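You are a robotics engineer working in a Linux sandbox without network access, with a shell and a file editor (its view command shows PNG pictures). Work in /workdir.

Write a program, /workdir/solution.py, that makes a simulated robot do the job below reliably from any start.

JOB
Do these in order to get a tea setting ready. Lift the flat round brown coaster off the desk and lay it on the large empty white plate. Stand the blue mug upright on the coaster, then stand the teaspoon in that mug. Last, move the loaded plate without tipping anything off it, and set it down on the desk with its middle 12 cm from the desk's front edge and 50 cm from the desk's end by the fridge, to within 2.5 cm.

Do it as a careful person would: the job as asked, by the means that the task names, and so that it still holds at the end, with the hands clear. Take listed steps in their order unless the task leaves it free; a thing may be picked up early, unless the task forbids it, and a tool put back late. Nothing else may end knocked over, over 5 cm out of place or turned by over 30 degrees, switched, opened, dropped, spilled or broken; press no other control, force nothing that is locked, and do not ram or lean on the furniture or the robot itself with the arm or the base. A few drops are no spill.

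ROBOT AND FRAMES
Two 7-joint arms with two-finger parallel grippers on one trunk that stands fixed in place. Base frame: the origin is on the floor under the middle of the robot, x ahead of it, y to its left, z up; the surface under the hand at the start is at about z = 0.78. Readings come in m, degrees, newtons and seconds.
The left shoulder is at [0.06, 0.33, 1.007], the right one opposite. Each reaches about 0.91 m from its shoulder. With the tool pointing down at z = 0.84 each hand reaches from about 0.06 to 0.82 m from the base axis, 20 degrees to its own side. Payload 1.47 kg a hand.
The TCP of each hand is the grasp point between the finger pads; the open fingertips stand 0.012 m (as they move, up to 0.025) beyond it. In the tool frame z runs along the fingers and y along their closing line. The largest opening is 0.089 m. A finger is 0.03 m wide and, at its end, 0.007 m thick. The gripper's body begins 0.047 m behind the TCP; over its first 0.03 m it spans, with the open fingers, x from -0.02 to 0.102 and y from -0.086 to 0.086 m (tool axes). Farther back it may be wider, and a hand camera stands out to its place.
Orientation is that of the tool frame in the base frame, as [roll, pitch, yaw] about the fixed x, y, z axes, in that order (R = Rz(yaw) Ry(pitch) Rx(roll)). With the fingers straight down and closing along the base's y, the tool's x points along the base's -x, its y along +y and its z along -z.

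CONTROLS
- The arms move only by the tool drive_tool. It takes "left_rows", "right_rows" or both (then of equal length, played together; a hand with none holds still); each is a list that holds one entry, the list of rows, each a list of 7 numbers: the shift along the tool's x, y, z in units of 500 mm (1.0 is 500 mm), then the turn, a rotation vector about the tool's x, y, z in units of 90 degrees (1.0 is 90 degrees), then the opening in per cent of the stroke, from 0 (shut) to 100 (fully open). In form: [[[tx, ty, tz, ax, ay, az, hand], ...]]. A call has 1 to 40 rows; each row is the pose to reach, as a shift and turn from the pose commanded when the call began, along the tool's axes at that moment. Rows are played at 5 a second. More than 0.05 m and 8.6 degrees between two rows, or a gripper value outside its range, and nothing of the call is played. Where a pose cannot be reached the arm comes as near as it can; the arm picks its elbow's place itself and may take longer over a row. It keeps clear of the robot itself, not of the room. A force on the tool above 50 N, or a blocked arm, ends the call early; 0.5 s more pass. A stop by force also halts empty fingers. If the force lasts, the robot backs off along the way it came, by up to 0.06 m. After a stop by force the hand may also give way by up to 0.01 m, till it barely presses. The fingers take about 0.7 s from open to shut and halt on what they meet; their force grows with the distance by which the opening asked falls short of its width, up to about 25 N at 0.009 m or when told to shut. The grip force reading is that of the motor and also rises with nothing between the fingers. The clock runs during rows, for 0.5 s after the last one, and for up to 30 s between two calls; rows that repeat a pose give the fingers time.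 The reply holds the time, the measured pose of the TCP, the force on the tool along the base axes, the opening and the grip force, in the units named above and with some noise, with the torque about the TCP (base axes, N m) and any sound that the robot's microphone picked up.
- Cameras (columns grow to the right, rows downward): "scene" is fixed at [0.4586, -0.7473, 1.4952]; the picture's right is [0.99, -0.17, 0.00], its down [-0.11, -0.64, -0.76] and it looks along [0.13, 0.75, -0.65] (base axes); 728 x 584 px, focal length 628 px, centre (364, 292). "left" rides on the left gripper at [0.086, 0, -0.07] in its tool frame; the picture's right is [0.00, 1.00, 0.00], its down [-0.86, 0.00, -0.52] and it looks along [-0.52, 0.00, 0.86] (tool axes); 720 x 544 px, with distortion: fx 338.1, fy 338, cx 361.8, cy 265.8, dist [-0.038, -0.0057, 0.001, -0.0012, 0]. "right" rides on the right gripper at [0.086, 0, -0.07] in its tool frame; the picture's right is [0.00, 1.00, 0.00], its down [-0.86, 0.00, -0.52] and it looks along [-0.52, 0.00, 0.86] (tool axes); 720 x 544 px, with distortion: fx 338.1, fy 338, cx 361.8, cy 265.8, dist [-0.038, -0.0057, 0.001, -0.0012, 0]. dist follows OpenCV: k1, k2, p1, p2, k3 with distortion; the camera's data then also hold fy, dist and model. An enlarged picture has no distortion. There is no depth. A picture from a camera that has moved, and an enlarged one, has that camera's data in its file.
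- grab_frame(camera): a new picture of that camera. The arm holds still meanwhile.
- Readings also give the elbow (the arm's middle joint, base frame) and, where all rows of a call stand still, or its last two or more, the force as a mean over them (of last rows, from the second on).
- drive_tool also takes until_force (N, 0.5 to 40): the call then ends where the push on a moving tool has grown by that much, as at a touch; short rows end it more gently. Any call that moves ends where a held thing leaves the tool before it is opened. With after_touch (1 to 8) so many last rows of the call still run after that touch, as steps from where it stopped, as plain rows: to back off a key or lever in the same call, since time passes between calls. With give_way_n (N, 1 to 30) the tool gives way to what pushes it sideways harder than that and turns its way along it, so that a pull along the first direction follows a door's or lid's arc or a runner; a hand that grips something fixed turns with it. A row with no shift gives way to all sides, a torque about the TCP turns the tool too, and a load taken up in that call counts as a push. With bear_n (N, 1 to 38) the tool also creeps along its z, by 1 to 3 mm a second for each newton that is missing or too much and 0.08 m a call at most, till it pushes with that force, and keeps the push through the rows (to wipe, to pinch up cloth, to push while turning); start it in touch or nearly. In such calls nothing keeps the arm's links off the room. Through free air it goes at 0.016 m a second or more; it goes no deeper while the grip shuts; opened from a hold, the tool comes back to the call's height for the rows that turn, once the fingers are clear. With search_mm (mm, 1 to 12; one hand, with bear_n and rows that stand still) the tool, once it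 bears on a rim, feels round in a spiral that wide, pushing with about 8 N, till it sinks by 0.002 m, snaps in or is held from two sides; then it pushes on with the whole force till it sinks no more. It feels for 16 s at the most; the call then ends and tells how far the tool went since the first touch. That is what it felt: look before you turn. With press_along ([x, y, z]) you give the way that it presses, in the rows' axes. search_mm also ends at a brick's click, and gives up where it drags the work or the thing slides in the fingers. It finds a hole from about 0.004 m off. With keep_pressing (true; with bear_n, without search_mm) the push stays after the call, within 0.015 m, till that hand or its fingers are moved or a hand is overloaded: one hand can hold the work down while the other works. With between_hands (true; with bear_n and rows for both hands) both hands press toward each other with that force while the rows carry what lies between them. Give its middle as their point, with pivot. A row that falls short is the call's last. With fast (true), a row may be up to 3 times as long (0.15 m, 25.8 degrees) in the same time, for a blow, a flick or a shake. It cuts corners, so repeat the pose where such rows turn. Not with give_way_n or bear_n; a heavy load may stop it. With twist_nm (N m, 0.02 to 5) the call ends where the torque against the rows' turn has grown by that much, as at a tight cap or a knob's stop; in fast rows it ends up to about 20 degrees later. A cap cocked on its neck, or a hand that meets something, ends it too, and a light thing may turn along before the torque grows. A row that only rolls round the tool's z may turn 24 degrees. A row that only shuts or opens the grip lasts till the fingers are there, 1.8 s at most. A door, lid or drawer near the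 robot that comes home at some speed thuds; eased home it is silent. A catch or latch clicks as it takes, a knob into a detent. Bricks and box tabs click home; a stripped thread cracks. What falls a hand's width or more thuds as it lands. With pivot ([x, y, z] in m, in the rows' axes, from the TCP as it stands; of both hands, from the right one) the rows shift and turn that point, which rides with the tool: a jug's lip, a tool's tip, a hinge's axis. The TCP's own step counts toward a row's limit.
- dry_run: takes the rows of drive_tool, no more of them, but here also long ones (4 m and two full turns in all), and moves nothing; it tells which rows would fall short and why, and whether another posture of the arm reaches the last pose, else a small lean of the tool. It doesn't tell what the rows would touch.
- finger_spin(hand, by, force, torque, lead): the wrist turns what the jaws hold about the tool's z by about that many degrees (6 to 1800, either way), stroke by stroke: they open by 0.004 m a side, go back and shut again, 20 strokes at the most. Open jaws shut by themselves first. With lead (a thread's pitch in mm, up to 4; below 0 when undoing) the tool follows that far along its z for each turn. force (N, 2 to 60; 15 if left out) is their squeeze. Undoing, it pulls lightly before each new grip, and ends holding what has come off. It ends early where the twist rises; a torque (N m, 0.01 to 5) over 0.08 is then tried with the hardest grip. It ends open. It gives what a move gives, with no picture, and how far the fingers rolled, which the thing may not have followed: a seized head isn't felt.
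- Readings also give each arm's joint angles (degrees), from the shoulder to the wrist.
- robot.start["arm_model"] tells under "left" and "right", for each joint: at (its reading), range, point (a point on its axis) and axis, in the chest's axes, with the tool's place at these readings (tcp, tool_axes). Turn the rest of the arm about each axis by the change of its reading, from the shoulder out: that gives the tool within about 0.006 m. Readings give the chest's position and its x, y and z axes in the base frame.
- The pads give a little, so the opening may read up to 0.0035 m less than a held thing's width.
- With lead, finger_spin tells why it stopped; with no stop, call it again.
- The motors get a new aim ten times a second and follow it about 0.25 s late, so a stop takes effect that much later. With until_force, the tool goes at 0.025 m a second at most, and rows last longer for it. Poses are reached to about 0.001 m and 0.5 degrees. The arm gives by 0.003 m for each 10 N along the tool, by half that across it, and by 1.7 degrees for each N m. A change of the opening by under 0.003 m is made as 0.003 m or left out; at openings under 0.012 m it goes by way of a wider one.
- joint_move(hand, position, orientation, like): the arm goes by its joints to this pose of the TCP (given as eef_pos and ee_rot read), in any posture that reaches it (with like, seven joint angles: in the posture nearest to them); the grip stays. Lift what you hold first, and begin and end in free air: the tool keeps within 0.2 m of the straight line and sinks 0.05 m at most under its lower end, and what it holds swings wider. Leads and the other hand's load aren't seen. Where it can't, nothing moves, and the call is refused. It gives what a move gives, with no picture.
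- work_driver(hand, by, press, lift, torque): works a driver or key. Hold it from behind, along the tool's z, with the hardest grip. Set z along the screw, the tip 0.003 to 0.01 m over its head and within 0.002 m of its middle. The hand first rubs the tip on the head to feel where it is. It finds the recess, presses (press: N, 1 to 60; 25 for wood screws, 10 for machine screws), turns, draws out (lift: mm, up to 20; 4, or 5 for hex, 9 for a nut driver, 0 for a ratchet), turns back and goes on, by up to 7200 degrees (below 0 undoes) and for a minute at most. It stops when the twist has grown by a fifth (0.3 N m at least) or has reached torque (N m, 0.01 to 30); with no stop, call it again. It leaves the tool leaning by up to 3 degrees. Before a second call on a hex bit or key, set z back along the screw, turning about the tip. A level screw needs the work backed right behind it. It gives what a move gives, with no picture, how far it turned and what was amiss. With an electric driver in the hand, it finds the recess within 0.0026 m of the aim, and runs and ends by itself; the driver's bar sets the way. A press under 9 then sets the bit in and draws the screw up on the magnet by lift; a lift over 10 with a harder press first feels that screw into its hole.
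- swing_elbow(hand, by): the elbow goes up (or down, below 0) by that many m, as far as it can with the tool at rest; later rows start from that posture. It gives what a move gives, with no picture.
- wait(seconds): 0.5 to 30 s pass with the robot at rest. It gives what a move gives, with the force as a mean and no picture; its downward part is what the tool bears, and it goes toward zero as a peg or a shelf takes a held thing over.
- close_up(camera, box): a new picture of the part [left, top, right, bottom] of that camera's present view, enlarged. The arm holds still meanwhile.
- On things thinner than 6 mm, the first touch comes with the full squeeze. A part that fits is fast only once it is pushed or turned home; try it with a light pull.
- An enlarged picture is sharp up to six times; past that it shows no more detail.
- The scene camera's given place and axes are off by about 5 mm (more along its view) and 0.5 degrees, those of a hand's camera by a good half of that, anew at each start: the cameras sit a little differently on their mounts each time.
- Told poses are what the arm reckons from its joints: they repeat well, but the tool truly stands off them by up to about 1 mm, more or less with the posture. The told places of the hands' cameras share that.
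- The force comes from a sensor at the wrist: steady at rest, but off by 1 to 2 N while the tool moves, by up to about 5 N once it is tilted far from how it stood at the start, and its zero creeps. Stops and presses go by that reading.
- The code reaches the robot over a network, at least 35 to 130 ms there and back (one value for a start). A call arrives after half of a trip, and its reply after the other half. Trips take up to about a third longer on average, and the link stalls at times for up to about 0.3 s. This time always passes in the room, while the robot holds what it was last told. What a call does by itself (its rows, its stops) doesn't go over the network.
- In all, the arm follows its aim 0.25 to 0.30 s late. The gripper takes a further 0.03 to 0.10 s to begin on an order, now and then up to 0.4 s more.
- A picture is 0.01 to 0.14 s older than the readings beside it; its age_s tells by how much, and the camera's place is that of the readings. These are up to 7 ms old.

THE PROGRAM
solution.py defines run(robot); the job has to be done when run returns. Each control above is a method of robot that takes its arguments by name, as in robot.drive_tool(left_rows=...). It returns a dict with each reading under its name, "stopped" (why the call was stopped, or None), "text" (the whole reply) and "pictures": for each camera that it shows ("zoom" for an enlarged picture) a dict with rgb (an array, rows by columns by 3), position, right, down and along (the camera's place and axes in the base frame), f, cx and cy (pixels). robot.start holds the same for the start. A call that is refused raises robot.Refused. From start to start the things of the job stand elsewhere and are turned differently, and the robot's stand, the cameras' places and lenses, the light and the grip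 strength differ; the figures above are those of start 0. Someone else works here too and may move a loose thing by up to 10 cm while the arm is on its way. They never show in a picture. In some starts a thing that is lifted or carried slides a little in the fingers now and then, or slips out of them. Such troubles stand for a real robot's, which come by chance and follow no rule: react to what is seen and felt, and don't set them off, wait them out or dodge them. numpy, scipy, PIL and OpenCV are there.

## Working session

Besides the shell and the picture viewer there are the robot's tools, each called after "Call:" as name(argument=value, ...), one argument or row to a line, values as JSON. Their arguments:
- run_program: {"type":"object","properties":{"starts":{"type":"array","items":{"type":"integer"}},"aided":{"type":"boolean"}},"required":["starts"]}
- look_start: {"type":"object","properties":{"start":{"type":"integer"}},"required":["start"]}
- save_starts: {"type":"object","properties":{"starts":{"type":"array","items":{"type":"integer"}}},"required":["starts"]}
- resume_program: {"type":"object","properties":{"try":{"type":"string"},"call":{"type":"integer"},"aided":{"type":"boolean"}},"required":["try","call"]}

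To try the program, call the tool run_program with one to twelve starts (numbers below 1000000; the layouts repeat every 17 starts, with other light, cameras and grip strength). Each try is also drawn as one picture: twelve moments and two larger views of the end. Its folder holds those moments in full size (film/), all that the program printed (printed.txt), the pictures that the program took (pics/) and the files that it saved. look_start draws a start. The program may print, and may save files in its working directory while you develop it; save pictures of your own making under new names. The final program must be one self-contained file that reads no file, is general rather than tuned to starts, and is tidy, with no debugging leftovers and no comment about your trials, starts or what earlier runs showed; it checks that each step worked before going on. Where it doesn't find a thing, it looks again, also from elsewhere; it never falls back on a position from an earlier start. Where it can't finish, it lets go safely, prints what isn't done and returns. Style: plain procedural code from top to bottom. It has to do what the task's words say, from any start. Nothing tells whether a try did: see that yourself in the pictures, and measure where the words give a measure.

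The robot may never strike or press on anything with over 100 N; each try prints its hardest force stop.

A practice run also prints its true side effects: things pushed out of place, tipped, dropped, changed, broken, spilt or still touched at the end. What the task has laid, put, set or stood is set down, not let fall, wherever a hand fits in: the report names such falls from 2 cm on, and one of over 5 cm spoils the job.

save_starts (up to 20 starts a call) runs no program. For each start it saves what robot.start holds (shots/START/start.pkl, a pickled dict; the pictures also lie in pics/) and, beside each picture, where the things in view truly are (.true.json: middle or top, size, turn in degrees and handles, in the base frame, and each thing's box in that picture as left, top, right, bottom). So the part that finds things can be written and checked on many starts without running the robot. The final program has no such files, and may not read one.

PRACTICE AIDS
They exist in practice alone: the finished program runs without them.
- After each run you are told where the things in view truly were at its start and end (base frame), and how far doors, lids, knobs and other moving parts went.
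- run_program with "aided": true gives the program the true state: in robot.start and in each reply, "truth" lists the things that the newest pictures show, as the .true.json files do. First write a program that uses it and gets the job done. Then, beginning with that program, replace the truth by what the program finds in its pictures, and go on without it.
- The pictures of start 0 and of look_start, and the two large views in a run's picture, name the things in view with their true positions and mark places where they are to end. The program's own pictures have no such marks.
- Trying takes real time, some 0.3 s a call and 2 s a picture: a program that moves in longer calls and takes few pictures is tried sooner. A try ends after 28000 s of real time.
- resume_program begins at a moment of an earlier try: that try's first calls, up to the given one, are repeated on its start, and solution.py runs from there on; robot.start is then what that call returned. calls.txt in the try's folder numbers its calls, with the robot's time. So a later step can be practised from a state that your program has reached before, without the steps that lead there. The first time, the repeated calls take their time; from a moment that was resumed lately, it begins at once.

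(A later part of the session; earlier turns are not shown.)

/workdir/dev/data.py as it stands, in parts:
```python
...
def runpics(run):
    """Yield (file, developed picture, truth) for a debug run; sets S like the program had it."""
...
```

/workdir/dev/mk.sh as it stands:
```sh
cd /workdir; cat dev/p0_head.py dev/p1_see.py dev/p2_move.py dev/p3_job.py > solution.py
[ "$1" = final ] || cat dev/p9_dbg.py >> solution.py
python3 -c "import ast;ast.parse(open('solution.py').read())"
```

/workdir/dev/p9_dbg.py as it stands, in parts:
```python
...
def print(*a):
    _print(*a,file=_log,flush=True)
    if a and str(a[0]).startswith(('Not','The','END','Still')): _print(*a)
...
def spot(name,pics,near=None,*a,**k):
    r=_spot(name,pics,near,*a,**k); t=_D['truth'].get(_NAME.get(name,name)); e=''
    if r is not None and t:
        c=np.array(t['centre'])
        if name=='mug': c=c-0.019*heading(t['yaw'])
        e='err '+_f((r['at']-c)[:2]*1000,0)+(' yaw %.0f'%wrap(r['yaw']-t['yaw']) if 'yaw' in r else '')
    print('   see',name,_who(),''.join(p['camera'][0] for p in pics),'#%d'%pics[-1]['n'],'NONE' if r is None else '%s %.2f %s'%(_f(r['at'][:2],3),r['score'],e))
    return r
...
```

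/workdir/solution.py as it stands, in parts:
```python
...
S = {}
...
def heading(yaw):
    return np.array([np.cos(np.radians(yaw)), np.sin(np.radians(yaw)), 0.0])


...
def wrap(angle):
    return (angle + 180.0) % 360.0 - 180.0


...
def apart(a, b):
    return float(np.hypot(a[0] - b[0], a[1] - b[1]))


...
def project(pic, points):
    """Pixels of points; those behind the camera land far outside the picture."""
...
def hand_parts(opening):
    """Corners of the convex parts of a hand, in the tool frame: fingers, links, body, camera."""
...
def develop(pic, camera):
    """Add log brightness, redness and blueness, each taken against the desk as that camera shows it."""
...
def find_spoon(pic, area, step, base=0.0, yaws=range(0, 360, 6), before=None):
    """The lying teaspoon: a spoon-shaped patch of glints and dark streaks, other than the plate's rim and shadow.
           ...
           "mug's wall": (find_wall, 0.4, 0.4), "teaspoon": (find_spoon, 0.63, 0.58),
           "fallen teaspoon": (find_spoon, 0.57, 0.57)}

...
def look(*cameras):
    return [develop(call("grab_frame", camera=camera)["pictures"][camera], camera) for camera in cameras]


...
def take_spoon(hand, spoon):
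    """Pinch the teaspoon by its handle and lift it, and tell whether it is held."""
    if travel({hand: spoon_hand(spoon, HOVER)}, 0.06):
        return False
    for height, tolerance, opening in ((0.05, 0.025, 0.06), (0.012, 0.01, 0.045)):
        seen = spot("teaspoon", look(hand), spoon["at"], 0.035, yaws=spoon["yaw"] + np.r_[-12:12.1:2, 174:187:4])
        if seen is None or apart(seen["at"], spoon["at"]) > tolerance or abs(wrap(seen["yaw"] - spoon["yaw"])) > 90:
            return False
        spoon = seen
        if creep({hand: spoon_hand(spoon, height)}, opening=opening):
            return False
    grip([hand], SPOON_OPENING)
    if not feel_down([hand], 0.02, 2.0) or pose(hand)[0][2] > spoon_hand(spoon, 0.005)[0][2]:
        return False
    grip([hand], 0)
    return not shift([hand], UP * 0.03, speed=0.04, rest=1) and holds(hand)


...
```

```bash
cd /workdir && sed -n 85,215p runs/036_start3007/calls.txt | awk '{printf "%s %s %s | ", $1,$2,$4} NR%6==0{print ""}'; echo; ls runs/036_start3007/pics | grep png | tr '\n' ' '; cat dev/mont.py | head -30
```

```text
85 116.2 grab_frame | 86 118.5 joint_move | 87 119.6 drive_tool | 88 119.7 grab_frame | 89 121.6 drive_tool | 90 121.7 grab_frame | 
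91 123.0 joint_move | 92 124.6 drive_tool | 93 124.8 grab_frame | 94 126.7 drive_tool | 95 126.8 grab_frame | 96 137.8 joint_move | 
97 139.7 drive_tool | 98 139.8 grab_frame | 99 144.7 drive_tool | 100 144.8 grab_frame | 101 147.7 drive_tool | 102 149.2 drive_tool | 
103 151.2 drive_tool | 104 152.7 drive_tool | 105 154.6 drive_tool | 106 156.0 drive_tool | 107 158.5 drive_tool | 108 163.1 joint_move | 
109 164.8 drive_tool | 110 164.9 grab_frame | 111 165.0 grab_frame | 112 165.2 grab_frame | 113 167.1 joint_move | 114 168.2 drive_tool | 
115 168.3 grab_frame | 116 170.2 drive_tool | 117 170.4 grab_frame | 118 179.4 joint_move | 119 181.2 drive_tool | 120 181.4 grab_frame | 
121 186.2 drive_tool | 122 186.4 grab_frame | 123 188.3 drive_tool | 124 190.6 drive_tool | 125 195.3 joint_move | 126 196.8 drive_tool | 
127 196.9 grab_frame | 128 197.1 grab_frame | 129 197.2 grab_frame | 130 199.1 joint_move | 131 200.1 drive_tool | 132 200.3 grab_frame | 
133 202.2 drive_tool | 134 202.3 grab_frame | 135 211.3 joint_move | 136 213.2 drive_tool | 137 213.3 grab_frame | 138 218.2 drive_tool | 
139 218.3 grab_frame | 140 220.2 drive_tool | 141 222.5 drive_tool | 142 227.2 joint_move | 143 228.7 drive_tool | 144 228.8 grab_frame | 
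145 228.9 grab_frame | 146 229.1 grab_frame | 147 231.2 joint_move | 148 232.2 drive_tool | 149 232.3 grab_frame | 150 234.2 drive_tool | 
151 234.3 grab_frame | 152 241.5 joint_move | 153 243.4 drive_tool | 154 245.3 drive_tool | 155 250.8 drive_tool | 156 254.1 drive_tool | 
157 262.8 drive_tool | 158 266.4 drive_tool | 159 269.1 drive_tool | 160 271.2 joint_move | 161 273.1 drive_tool | 162 273.2 grab_frame | 
163 273.4 grab_frame | 164 273.5 grab_frame | 165 275.5 joint_move | 166 276.6 drive_tool | 167 276.7 grab_frame | 168 278.6 drive_tool | 
169 278.9 grab_frame | 170 287.9 joint_move | 171 289.8 drive_tool | 172 289.9 grab_frame | 173 294.8 drive_tool | 174 294.9 grab_frame | 
175 297.9 drive_tool | 176 299.3 drive_tool | 177 301.3 drive_tool | 178 303.0 drive_tool | 179 304.8 drive_tool | 180 305.2 grab_frame | 
181 307.3 drive_tool | 182 316.0 drive_tool | 183 318.9 drive_tool | 184 323.0 drive_tool | 185 325.4 drive_tool | 186 327.5 drive_tool | 
187 327.6 grab_frame | 188 334.1 drive_tool | 189 335.5 drive_tool | 190 337.9 drive_tool | 191 339.2 drive_tool | 192 340.9 drive_tool | 
193 343.8 joint_move | 194 345.2 drive_tool | 195 345.3 grab_frame | 196 345.5 grab_frame | 197 345.6 grab_frame | 198 347.5 joint_move | 
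199 348.6 drive_tool | 200 348.7 grab_frame | 201 350.6 drive_tool | 202 350.7 grab_frame | 203 351.9 joint_move | 204 353.6 drive_tool | 
205 353.7 grab_frame | 206 355.7 drive_tool | 207 355.8 grab_frame | 208 358.2 joint_move | 209 361.1 joint_move | 210 363.8 drive_tool | 
211 363.9 grab_frame | 212 364.0 grab_frame | 213 369.0 drive_tool | 214 369.1 grab_frame | 215 369.3 grab_frame | 
000_left.png 000_right.png 000_scene.png 003_left.png 008_left.png 009_right.png 010_scene.png 015_left.png 016_right.png 019_left.png 020_right.png 025_left.png 026_right.png 033_left.png 034_right.png 036_left.png 037_right.png 045_left.png 046_right.png 047_scene.png 050_right.png 053_right.png 055_right.png 058_right.png 059_left.png 068_left.png 069_right.png 070_scene.png 073_right.png 076_right.png 078_right.png 080_right.png 081_left.png 085_left.png 088_right.png 089_left.png 091_right.png 092_left.png 100_left.png 101_right.png 102_scene.png 105_right.png 107_right.png 111_right.png 113_right.png 117_right.png 119_right.png 132_left.png 133_right.png 134_scene.png 137_right.png 139_right.png 143_right.png 145_right.png 151_left.png 152_right.png 153_scene.png 156_right.png 158_right.png 162_right.png 164_right.png 170_left.png 171_right.png 172_scene.png 175_right.png 177_right.png 190_left.png 191_right.png 192_scene.png 195_right.png 197_right.png 201_right.png 203_right.png 210_left.png 218_left.png 227_left.png 228_right.png 229_scene.png 232_right.png 234_right.png 237_right.png 239_right.png 243_left.png 245_right.png 247_left.png 248_right.png 252_left.png 253_right.png 272_left.png 273_right.png 274_scene.png 277_left.png 279_left.png 282_left.png 284_left.png import sys, numpy as np, cv2
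out=sys.argv[1]; cols=int(sys.argv[2]); w=int(sys.argv[3]); fs=sys.argv[4:]
ims=[]
for f in fs:
    im=cv2.imread(f); s=min(w/im.shape[1],w*.8/im.shape[0]); im=cv2.resize(im,None,fx=s,fy=s,interpolation=cv2.INTER_AREA)
    im=(255*(im/255.)**0.7).astype(np.uint8)
    c=np.zeros((int(w*.8)+1,w+1,3),np.uint8); c[:im.shape[0],:im.shape[1]]=im
    cv2.putText(c,f.split('/')[-1][:-4] if len(set(x.split('/')[1] for x in fs))==1 else f.split('/')[1]+'/'+f.split('/')[-1][:-4],(4,14),0,.45,(0,255,255),1); ims.append(c)
while len(ims)%cols: ims.append(np.zeros_like(ims[0]))
cv2.imwrite(out,np.vstack([np.hstack(ims[i:i+cols]) for i in range(0,len(ims),cols)]))
```

```bash
cd /workdir && P=runs/036_start3007/pics && python3 dev/mont.py dev/m.png 4 400 $P/117_right.png $P/119_right.png $P/134_scene.png $P/143_right.png $P/145_right.png $P/153_scene.png $P/162_right.png $P/164_right.png $P/172_scene.png $P/192_scene.png $P/201_right.png $P/203_right.png
```

```text
(no output)
```

View /workdir/dev/m.png

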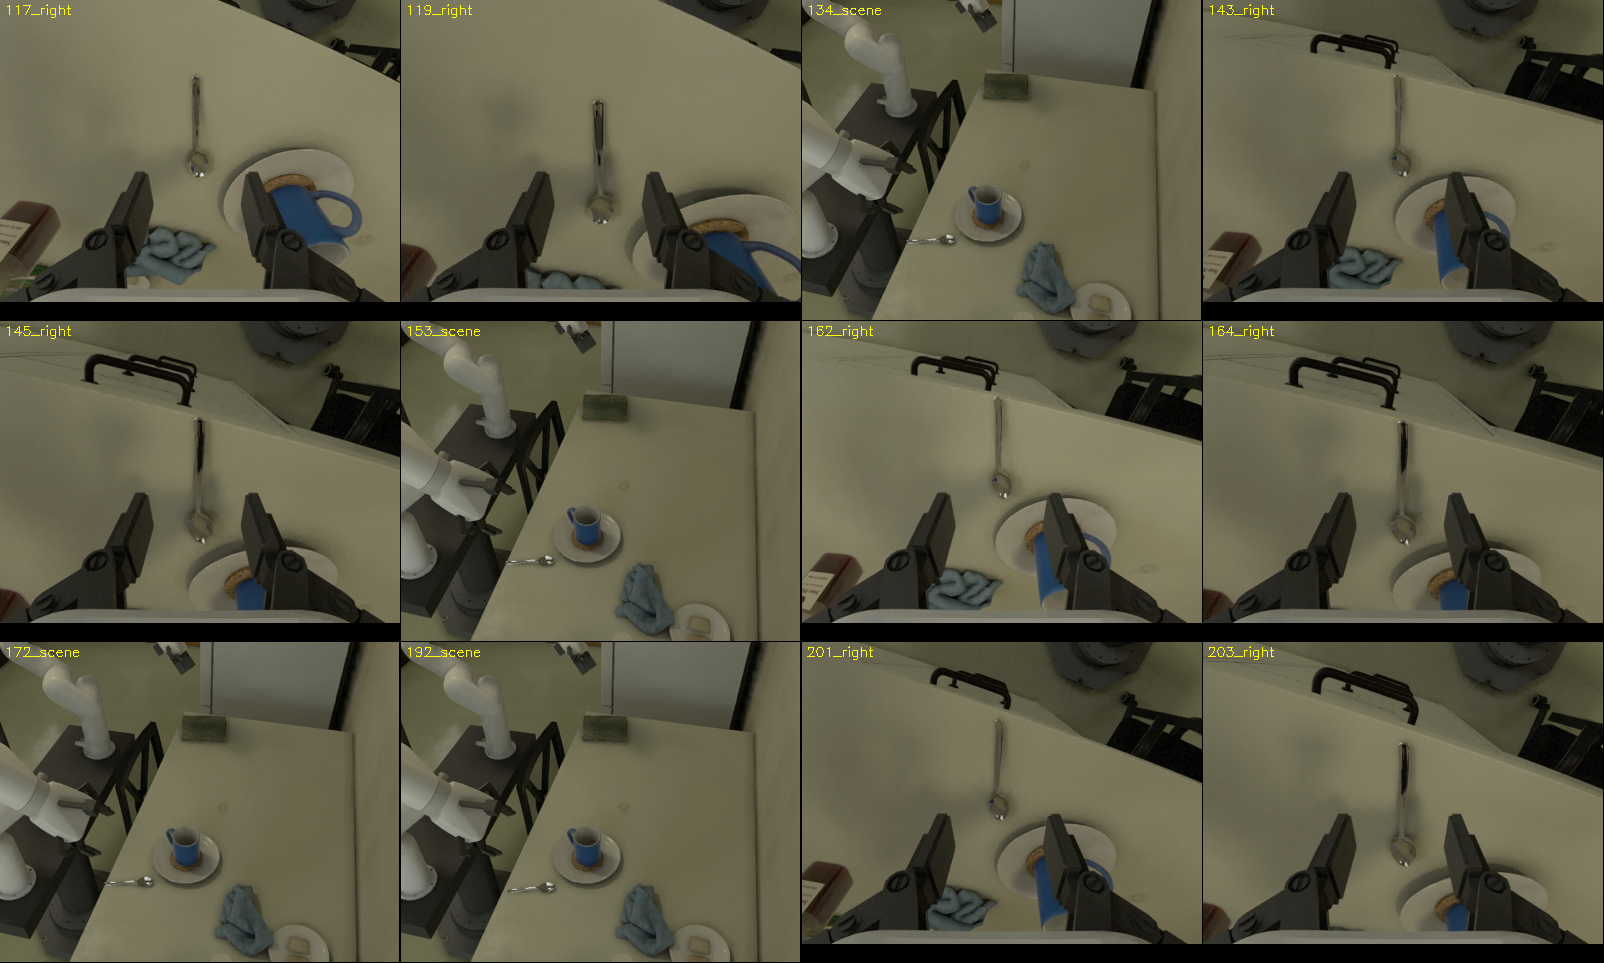

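```bash
cd /workdir && cat dev/base.py; echo ------; cat dev/data.py; echo ------; cat dev/t35.py; echo -----; cat runs/036_start3007/pics/145_right.json; cat dev/p9_dbg.py | head -120
```

```text
import numpy as np, cv2, time
from scipy.spatial.transform import Rotation as Rot
from PIL import Image
np.set_printoptions(precision=4, suppress=True, linewidth=160)
UP=np.array([0,0,1.0])
G={}
def unit(v):
    v=np.asarray(v,float); return v/np.linalg.norm(v)
def heading(a): return np.array([np.cos(np.radians(a)),np.sin(np.radians(a)),0.0])
def frame(z,x=None,y=None):
    z=unit(z)
    if x is not None:
        y=unit(np.cross(z,x))
    else:
        y=unit(y-z*np.dot(y,z))
    return np.column_stack([np.cross(y,z),y,z])
def begin(robot):
    G['r']=robot; G['last']=robot.start
    G['open']={h:robot.start[h+'_opening'] for h in('left','right')}
def pose(h):
    r=G['last']; return np.array(r[h+'_eef_pos']),Rot.from_euler('xyz',r[h+'_ee_rot'],degrees=True).as_matrix()
def note(r):
    if 'left_eef_pos' in r: G['last']=r
    if 'truth' in r: G['truth']=r['truth']
    return r
def tip(w): return 0.012+np.sqrt(0.055**2-(w/2-0.0089)**2)-0.042
def move(goals,v=0.2,w=35,hold=0,**kw):
    # goals: hand -> (p,R,opening)
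    n=1; plan={}
    for h,(p,R,o) in goals.items():
        p0,R0=pose(h)
        d=np.zeros(3) if p is None else R0.T@(np.asarray(p)-p0)
        a=np.zeros(3) if R is None else Rot.from_matrix(R0.T@R).as_rotvec(degrees=True)
        if o is not None: G['open'][h]=o
        plan[h]=(d,a)
        n=max(n,int(np.ceil(np.linalg.norm(d)/(v/5))),int(np.ceil(np.linalg.norm(a)/(w/5))))
    if n>40-hold:
        half={}
        for h,(d,a) in plan.items():
            p0,R0=pose(h); half[h]=(p0+R0@d/2,R0@Rot.from_rotvec(a/2,degrees=True).as_matrix(),None)
            goals[h]=(p0+R0@d,R0@Rot.from_rotvec(a,degrees=True).as_matrix(),None)
        r=move(half,v,w,0,**kw)
        return r if r['stopped'] else move(goals,v,w,hold,**kw)
    args={}
    for h,(d,a) in plan.items():
        pc=float(np.clip(G['open'][h]/0.0888*100,0,100))
        args[h+'_rows']=[[[*(d*s/0.5).tolist(),*(a*s/90).tolist(),pc] for s in [min(1,(i+1)/n) for i in range(n+hold)]]]
    return note(G['r'].drive_tool(**args,**kw))
def go(h,p=None,R=None,o=None,**kw): return move({h:(p,R,o)},**kw)
def show(tag,h):
    r=G['last']
    print(tag,'t',r['time_s'],'p',r[h+'_eef_pos'],'rot',r[h+'_ee_rot'],'F',r[h+'_ft_force'],'T',r[h+'_wrist_torque'],'o',r[h+'_opening'],'g',r[h+'_grip_force'],'q',r[h+'_joint angles'],'STOP' if r['stopped'] else '',r['stopped'] or '')
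def look(c):
    r=note(G['r'].grab_frame(camera=c)); return r['pictures'][c]
def zoom(c,box):
    r=note(G['r'].close_up(camera=c,box=[int(b) for b in box])); return r['pictures']['zoom']
def project(pic,P):
    P=np.atleast_2d(P)-pic['position']
    z=P@pic['along']; x=P@pic['right']/z; y=P@pic['down']/z
    if pic.get('dist') is not None:
        k1,k2,p1,p2,k3=pic['dist']; r2=x*x+y*y; k=1+k1*r2+k2*r2*r2+k3*r2**3
        x,y=x*k+2*p1*x*y+p2*(r2+2*x*x),y*k+p1*(r2+2*y*y)+2*p2*x*y
    return np.column_stack([pic['cx']+pic['f']*x,pic['cy']+pic.get('fy',pic['f'])*y])
def zoom_at(c,pic,P,size):
    u=project(pic,P)[0]; s=size*pic['f']/((np.asarray(P)-pic['position'])@pic['along'])/2
    H,W=pic['rgb'].shape[:2]
    return zoom(c,[max(0,u[0]-s),max(0,u[1]-s*.8),min(W,u[0]+s),min(H,u[1]+s*.8)])
def truth(name):
    t=G.get('truth') or G['r'].start['truth']
    if isinstance(t,dict): t=t['things']
    for x in t:
        if x['name']==name: return x
def lean_pose(point,yaw,lean,w,xs=1,inset=0.0):
    # pad's end edge of the lower finger at point; tool heads along yaw, leaning from vertical
    d=heading(yaw); a=np.radians(lean)
    z=d*np.sin(a)-UP*np.cos(a); n=d*np.cos(a)+UP*np.sin(a)
    x=np.cross(UP,d)*xs
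    return np.asarray(point)-z*(tip(w)-inset)+n*w/2, frame(z,x=x)
def jmove(h,p,R,like=None):
    kw={} if like is None else {'like':like}
    return note(G['r'].joint_move(hand=h,position=[float(v) for v in p],orientation=Rot.from_matrix(R).as_euler('xyz',degrees=True).tolist(),**kw))
def fk(h,q):
    m=G['model'][h]; R=np.eye(3); t=np.zeros(3); ax=[]; pt=[]
    for a,p,d in zip(m['axis'],m['point'],np.radians(q-m['at'])):
        ax.append(R@a); pt.append(R@p+t)
        Ri=cv2.Rodrigues(a*d)[0]; t=t+R@(p-Ri@p); R=R@Ri
    return R@m['tcp']+t,R@m['R'],np.array(ax),np.array(pt)
def load_model(start):
    C=np.array(start['chest axes']).T; c=np.array(start['chest position']); G['model']={}
    for h in('left','right'):
        m=start['arm_model'][h]; U,_,V=np.linalg.svd(C@np.array(m['tool_axes']).T)
        G['model'][h]=dict(at=np.array(m['at']),range=np.array(m['range']),axis=[unit(C@a) for a in m['axis']],point=[C@p+c for p in m['point']],tcp=C@m['tcp']+c,R=U@V)
def ik(h,p,R,q,n=40):
    m=G['model'][h]; q=np.array(q,float); lo,hi=m['range'].T
    for i in range(n):
        p1,R1,ax,pt=fk(h,q)
        e=np.r_[p-p1,0.25*cv2.Rodrigues(R@R1.T)[0].ravel()]
        err=np.linalg.norm(e)
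        if err<3e-4: break
        J=np.vstack([np.cross(ax,p1-pt).T,0.25*ax.T])
        dq=np.degrees(J.T@np.linalg.solve(J@J.T+4e-4*np.eye(6),e))
        q=np.clip(q+dq*min(1,20/np.abs(dq).max()),lo+2,hi-2)
    return q,err
def margin(h,p,R):
    S=G['model'][h]['point'][0]; v=p-0.2468*R[:,2]-S; a=v@R[:,2]; b=np.linalg.norm(v-a*R[:,2])
    return 0.6488-np.hypot(a,b-0.076)
------
import pickle,json,glob,os,numpy as np,cv2
def start(i):
    s=pickle.load(open(f'/workdir/shots/{i}/start.pkl','rb')); T={}
    for cam in ['scene','left','right']:
        for t in json.load(open(f'/workdir/shots/{i}/pics/000_{cam}.true.json'))['things']: T[t['name']]=t
    return s,T
def hd(a): return np.array([np.cos(np.radians(a)),np.sin(np.radians(a)),0.0])
def mug_axis(t): return np.array(t['centre'])-0.019*hd(t['yaw'])
def loadpic(f):
    j=json.load(open(f[:-4]+'.json')); p={k:np.array(v) if isinstance(v,list) else v for k,v in j.items()}
    p['rgb']=cv2.imread(f)[:,:,::-1].copy(); return p
def runpics(run):
    """Yield (file, developed picture, truth) for a debug run; sets S like the program had it."""
    d=pickle.load(open(f'/workdir/runs/{run}/dbg.pkl','rb'))
    S.clear(); S.update(d['S']); S['last']={'plate':np.array(d['pics'][-1]['truth']['side plate']['centre'])}
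    files=sorted(f for f in glob.glob(f'/workdir/runs/{run}/pics/*.png') if not os.path.basename(f).startswith('000'))
    recs=[p for p in d['pics'] if p['n']>0]
    for f,r in zip(files,recs):
        def get(f=f,r=r):
            S['readings']=r['readings']; pic=dict(r['pic']); pic['rgb']=cv2.imread(f)[:,:,::-1].copy()
            return develop(pic,r['camera'])
        yield os.path.basename(f)[:-4],r['n'],get,r['truth']
------
import sys,pickle,glob,json,numpy as np
sys.path.insert(0,'/workdir')
from solution import *
def setup(k):
    d='/workdir/shots/%d'%k; st=pickle.load(open(d+'/start.pkl','rb')); S['desk']=0.78; load_arms(st)
    T=json.load(open(glob.glob(d+'/pics/*scene*.true.json')[0])); T=T if isinstance(T,list) else T.get('things',T)
    T={t['name']:t for t in T}; S['clutter']=np.zeros(grid(WORK_AREA,0.01,0).shape[:2]); return T
def spare(poses): return min(spare_reach(h,*q) for h,q in poses.items())
def row(hold): return [round(float(spare(pair(hold,height=h))),3) for h in(hold['height'],0.045,HOVER)]
if __name__=='__main__':
    T=setup(2421%17); h=choose_coaster_hold(at((0.705,0.247),0),'desk',[]); print('2421',h['yaw'],round(awkwardness(h,[]),2),row(h))
    for k in range(17):
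        T=setup(k); c,p=(at(T[n]['centre'],0) for n in('coaster','side plate')); out=[]
        hc,hp=choose_coaster_hold(c,'desk',[]),choose_coaster_hold(p,'plate',[])
        hand=nearer_hand(p); yaw=bearing(p-shoulder(hand)); ld=spare_reach(hand,at(p,CLEAR)-0.038*heading(yaw),tilted(yaw,31))
        n=[0,0,0,0]
        for r in(0.06,0.1):
            for a in range(0,360,30):
                h=choose_coaster_hold(c+r*heading(a),'desk',[]); s=row(h)
                n[0 if awkwardness(h,[])>3 else 1 if s[1]<0.003 else 2 if s[2]<0.003 else 3]+=1
        print(k,'coaster',row(hc),'on plate',row(hp),'pitch',hp['pitch'],'lookdown %.3f'%ld,'moved: slide/short45/shortHover/ok',n)
-----
{"position": [0.3047, -0.3083, 0.9233], "right": [-0.2443, 0.9697, 0.003], "down": [0.8315, 0.2079, 0.5151], "along": [0.4989, 0.1283, -0.8571], "f": 338.1, "cx": 361.8, "cy": 265.8, "fy": 338.0, "dist": [-0.038, -0.0057, 0.001, -0.0012, 0], "model": "radial", "age_s": 0.054}

# ---- DEBUG OVERLAY (development only)
import sys as _sys, pickle as _pk, time as _t
_print=print; _log=open('log.txt','w')
def print(*a):
    _print(*a,file=_log,flush=True)
    if a and str(a[0]).startswith(('Not','The','END','Still')): _print(*a)
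_D={'truth':{}, 'n':0, 'pics':[]}
_call,_spot,_run,_develop,_md=call,spot,run,develop,measure_desk
_NAME={'plate':'side plate','fallen teaspoon':'teaspoon'}
def _who():
    f=_sys._getframe(2); out=[]
    while f and len(out)<2:
        n=f.f_code.co_name
        if n not in('play','glide','move','shift','steer','creep','<listcomp>','<genexpr>','look','call','<lambda>'): out.append('%s:%d'%(n,f.f_lineno))
        f=f.f_back
    return '<'.join(out)
def _f(v,k=1): return '['+' '.join('%.*f'%(k,x) for x in v)+']'
def call(control,**a):
    _D['n']+=1
    try: r=_call(control,**a)
    except Exception as e:
        print('#%d %s %s REFUSED %s'%(_D['n'],control,_who(),e)); raise
    if r.get('truth'):
        _D['now']={t['name']:t for t in r['truth']}; 
        for n,t in _D['now'].items():
            o=_D['truth'].get(n)
            if n in('coaster','side plate','mug','teaspoon') and (o is None or np.abs(np.array(o['centre'])-t['centre']).max()>0.0015 or abs(o['tilt']-t['tilt'])>1):
                print('      T',n,t['centre'],t['yaw'],'tilt',t['tilt'],t['foot_top_z']); _D['truth'][n]=t
            elif o is None: _D['truth'][n]=t
    if control in('drive_tool','joint_move'):
        hs=[h for h in HANDS if h+'_rows' in a or a.get('hand')==h]
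        print('#%d t%.0f %s'%(_D['n'],r['time_s'],_who()),*['%s p%s F%s o%.4f%s'%(h[0],_f(r[h+'_eef_pos'],4),_f(r[h+'_ft_force']),r[h+'_opening'],' q'+_f(r[h+'_joint angles'],0)) for h in hs],('STOP '+r['stopped'][:110]) if r['stopped'] else '')
        for l in r['text'].split('\n'):
            if not l.startswith(('stops so far','left_','right_','time_s','chest','left joints','right joints','stopped','truth')) and l.strip(): print('      TXT',l[:200])
        for h in hs:
            if r[h+'_elbow'][2]<1.05: print('      LOW ELBOW',h,r[h+'_elbow'])
    return r
def develop(pic,camera):
    p=_develop(pic,camera); p['camera']=camera; p['n']=_D['n']
    _D['pics'].append({'pic':{k:v for k,v in pic.items() if k!='rgb'},'camera':camera,'n':_D['n'],'readings':{k:v for k,v in S['readings'].items() if k not in('pictures','truth','arm_model')},'truth':dict(_D['truth']),'jpg':cv2.imencode('.png',pic['rgb'])[1] if 0 else None})
    return p
def spot(name,pics,near=None,*a,**k):
    r=_spot(name,pics,near,*a,**k); t=_D['truth'].get(_NAME.get(name,name)); e=''
    if r is not None and t:
        c=np.array(t['centre'])
        if name=='mug': c=c-0.019*heading(t['yaw'])
        e='err '+_f((r['at']-c)[:2]*1000,0)+(' yaw %.0f'%wrap(r['yaw']-t['yaw']) if 'yaw' in r else '')
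    print('   see',name,_who(),''.join(p['camera'][0] for p in pics),'#%d'%pics[-1]['n'],'NONE' if r is None else '%s %.2f %s'%(_f(r['at'][:2],3),r['score'],e))
    return r
def measure_desk(*a):
    _md(*a); t=_D['truth'].get('desk top fridge end')
    print('   goal',_f(S['goal'][:2],4),'yaw %.1f'%bearing(S['inward']),'err '+_f((S['goal'][:2]-np.array(t['top'][:2])+[0.23,0.09])*1000,0) if t else '')
def _wrap(name):
    f=globals()[name]
    def g(*a,**k):
        r=f(*a,**k); print('   choose',name,{k:np.round(v,3).tolist() for k,v in r.items() if k not in("name","lean","opening","left","right","radius")} if isinstance(r,dict) else r); return r
    globals()[name]=g
for _n in [n for n in list(globals()) if n.startswith(('choose_','streak_')) and n not in('choose_coaster_hold','choose_spoon_way')]: _wrap(_n)
def run(robot):
    for t in robot.start.get('truth') or []: _D['truth'][t['name']]=t
    try: _run(robot)
    finally:
        _pk.dump({'pics':_D['pics'],'arm_model':robot.start['arm_model'],'S':{k:S.get(k) for k in('desk','desk colour','corner','inward','along','goal','arm')}},open('dbg.pkl','wb'))
        print('END calls',_D['n'],'t',S['readings']['time_s'])
```

```bash
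cd /workdir && cat > dev/t36.py <<'EOF'
import sys,pickle,json,numpy as np,cv2
sys.path.insert(0,'/workdir'); sys.path.insert(0,'/workdir/dev')
import solution as M
from solution import *
def loadpic(f):
    j=json.load(open(f[:-4]+'.json')); p={k:np.array(v) if isinstance(v,list) else v for k,v in j.items()}
    p['rgb']=cv2.imread(f)[:,:,::-1].copy(); return p
def own(pic,opening):
    C=np.column_stack([pic['right'],pic['down'],pic['along']]); T=np.column_stack([[0,1,0],[-0.856,0,-0.517],[-0.517,0,0.856]])
    R=C@T.T; p=pic['position']-R@[0.086,0,-0.07]
    mask=np.ones(pic['rgb'].shape[:2],np.uint8)
    for part in hand_parts(opening)[:5]:
        part=p+part@R.T; part=part[(part-pic['position'])@pic['along']>0.01]
        if len(part)>2: cv2.fillConvexPoly(mask,cv2.convexHull(project(pic,part).astype(np.int32)),0)
    return cv2.erode(mask,np.ones((9,9),np.uint8),borderType=cv2.BORDER_CONSTANT,borderValue=0)
def get(f,opening=0.06):
    M.unhidden=lambda pic,cam: own(pic,opening)
    return develop(loadpic(f),f[:-4].split('_')[-1])
if __name__=='__main__':
    P='/workdir/runs/036_start3007/pics/'
    S.update({'desk':0.78,'desk colour':{},'last':{'plate':np.array([0.549,-0.159,0.799])},'corner':np.array([0.34,0.62,0.78]),'inward':np.array([1.,0,0]),'along':np.array([0,-1.,0])})
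    get(P+'000_right.png',0.0888)
    for n,near,yaw in(('117',(0.482,-0.327),18),('119',(0.482,-0.327),18),('143',(0.405,-0.29),14),('145',(0.405,-0.29),14),('162',(0.405,-0.29),14),('164',(0.405,-0.29),14),('201',(0.42,-0.3),18),('203',(0.42,-0.3),18)):
        pic=get(P+n+'_right.png'); a=(near[0]-.035,near[0]+.035,near[1]-.035,near[1]+.035)
        print(n,find_spoon(pic,a,0.0012,yaws=yaw+np.r_[-12:12.1:2]),find_spoon(pic,a,0.0012,yaws=yaw+np.r_[174:187:4]))
EOF
python3 dev/t36.py
```

```text
117 {'at': array([ 0.4802, -0.3288,  0.787 ]), 'score': 0.8582004308700562, 'yaw': 18.0} {'at': array([ 0.4826, -0.33  ,  0.787 ]), 'score': 0.6401664614677429, 'yaw': 196.0}
119 {'at': array([ 0.479 , -0.3276,  0.787 ]), 'score': 0.7641340494155884, 'yaw': 18.0} {'at': array([ 0.4838, -0.3288,  0.787 ]), 'score': 0.571293830871582, 'yaw': 196.0}
143 {'at': array([ 0.4116, -0.2834,  0.787 ]), 'score': 0.7125610113143921, 'yaw': 14.0} {'at': array([ 0.4128, -0.2834,  0.787 ]), 'score': 0.5226398706436157, 'yaw': 188.0}
145 {'at': array([ 0.4104, -0.2822,  0.787 ]), 'score': 0.5433381795883179, 'yaw': 14.0} {'at': array([ 0.4152, -0.2846,  0.787 ]), 'score': 0.4077977240085602, 'yaw': 188.0}
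162 {'at': array([ 0.4116, -0.2834,  0.787 ]), 'score': 0.7153494358062744, 'yaw': 14.0} {'at': array([ 0.4116, -0.2846,  0.787 ]), 'score': 0.5225523710250854, 'yaw': 188.0}
164 {'at': array([ 0.4116, -0.281 ,  0.787 ]), 'score': 0.5334124565124512, 'yaw': 14.0} {'at': array([ 0.4152, -0.2846,  0.787 ]), 'score': 0.40283823013305664, 'yaw': 188.0}
201 {'at': array([ 0.417 , -0.3042,  0.787 ]), 'score': 0.7764261364936829, 'yaw': 18.0} {'at': array([ 0.4194, -0.3042,  0.787 ]), 'score': 0.5793140530586243, 'yaw': 196.0}
203 {'at': array([ 0.417 , -0.3018,  0.787 ]), 'score': 0.686840832233429, 'yaw': 16.0} {'at': array([ 0.4182, -0.3006,  0.787 ]), 'score': 0.4944310784339905, 'yaw': 200.0}
```

```bash
cd /workdir && cat > dev/t37.py <<'EOF'
# close looks of take_spoon: score at the true place, and best score accepted by the position check when the spoon is elsewhere
import sys,glob,re,os,pickle,numpy as np,cv2
sys.path.insert(0,'/workdir')
from solution import *
exec(open('/workdir/dev/data.py').read())
from multiprocessing import Pool
def one(run):
    out=[]
    try:
        log=open(f'/workdir/runs/{run}/log.txt').read()
        ns={int(m) for m in re.findall(r'see teaspoon take_spoon\S* \w+ #(\d+)',log)}
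        rng=np.random.default_rng(len(log))
        for name,n,get,T in runpics(run):
            if n not in ns or 'teaspoon' not in T: continue
            pic=get(); t=T['teaspoon']; c=np.array(t['centre']); S['last']['plate']=np.array(T['side plate']['centre'])
            def f(near,yaw): return find_spoon(pic,(near[0]-.035,near[0]+.035,near[1]-.035,near[1]+.035),0.0012,yaws=yaw+np.r_[-12:12.1:2,174:187:4])
            h=f(c,t['yaw']); out.append(('true',run,name,h['score'],apart(h['at'],c)))
            for k in range(3):
                near=c+rng.uniform(0.035,0.1)*heading(rng.uniform(0,360) if k else t['yaw']+180*rng.integers(2)); yaw=t['yaw']+rng.uniform(-20,20)*(k>0); h=f(near,yaw)
                if apart(h['at'],near)<=0.025 and abs(wrap(h['yaw']-yaw))<90 and apart(h['at'],c)>0.008: out.append(('false',run,name,h['score'],apart(h['at'],c)))
    except Exception as e: out.append(('err',run,repr(e)[:60],0,0))
    return out
runs=[os.path.basename(os.path.dirname(f)) for f in sorted(glob.glob('/workdir/runs/0[12]*/dbg.pkl'))][-70:]
with Pool(4) as p: R=sum(p.map(one,runs),[])
tr=sorted((r for r in R if r[0]=='true'),key=lambda r:r[3]); fa=sorted((r for r in R if r[0]=='false'),key=lambda r:-r[3])
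print(len(runs),'runs',len(tr),'looks',len(fa),'false within tolerance',sum(r[0]=='err' for r in R),'errors')
print('lowest true',[(r[1],r[2],round(r[3],2),round(r[4],3)) for r in tr[:8]])
print('highest false',[(r[1],r[2],round(r[3],2),round(r[4],3)) for r in fa[:6]])
EOF
nproc; OMP_NUM_THREADS=1 timeout 550 python3 dev/t37.py
```

```text
2
70 runs 232 looks 16 false within tolerance 0 errors
lowest true [('029_start250', '475_left', 0.59, 0.007), ('029_start250', '505_left', 0.6, 0.005), ('029_start250', '385_left', 0.6, 0.006), ('029_start250', '445_left', 0.6, 0.007), ('029_start250', '415_left', 0.61, 0.006), ('029_start250', '325_left', 0.61, 0.008), ('029_start250', '355_left', 0.61, 0.006), ('029_start250', '413_left', 0.62, 0.004)]
highest false [('029_start250', '293_left', 0.25, 0.06), ('029_start250', '199_right', 0.23, 0.069), ('023_start215', '094_right', 0.19, 0.072), ('029_start233', '220_right', 0.16, 0.101), ('022_start102', '141_right', 0.15, 0.08), ('024_start221', '118_right', 0.14, 0.076)]
```

```bash
cd /workdir && mkdir -p dev/old/final2 && cp dev/p?_*.py solution.py dev/old/final2/ && python3 - <<'EOF'
import re
def sub(f,a,b):
    s=open(f).read(); assert s.count(a)==1,(f,a,s.count(a)); open(f,'w').write(s.replace(a,b))
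import glob
src={f:open(f).read() for f in glob.glob('dev/p[0-3]_*.py')}
def where(a): 
    fs=[f for f in src if a in src[f]]; assert len(fs)==1,a; return fs[0]
a='''           "fallen teaspoon": (find_spoon, 0.57, 0.57)}'''
sub(where(a),a,'''           "fallen teaspoon": (find_spoon, 0.57, 0.57), "teaspoon at hand": (find_spoon, 0.42, 0.42)}''')
a='''        seen = spot("teaspoon", look(hand), spoon["at"], 0.035, yaws=spoon["yaw"] + np.r_[-12:12.1:2, 174:187:4])
'''
sub(where(a),a,'''        yaws = spoon["yaw"] + np.r_[-12:12.1:2, 174:187:4]
        seen = spot("teaspoon at hand", look(hand), spoon["at"], 0.035, yaws=yaws)
''')
sub('dev/p9_dbg.py',"'fallen teaspoon':'teaspoon'}","'fallen teaspoon':'teaspoon','teaspoon at hand':'teaspoon'}")
EOF
sh dev/mk.sh final; diff solution.py dev/old/final2/solution.py; awk 'length>120' solution.py | wc -l; python3 -c "import solution"
```

```text
607c607
<            "fallen teaspoon": (find_spoon, 0.57, 0.57), "teaspoon at hand": (find_spoon, 0.42, 0.42)}
---
>            "fallen teaspoon": (find_spoon, 0.57, 0.57)}
1125,1126c1125
<         yaws = spoon["yaw"] + np.r_[-12:12.1:2, 174:187:4]
<         seen = spot("teaspoon at hand", look(hand), spoon["at"], 0.035, yaws=yaws)
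---
>         seen = spot("teaspoon", look(hand), spoon["at"], 0.035, yaws=spoon["yaw"] + np.r_[-12:12.1:2, 174:187:4])
0
```

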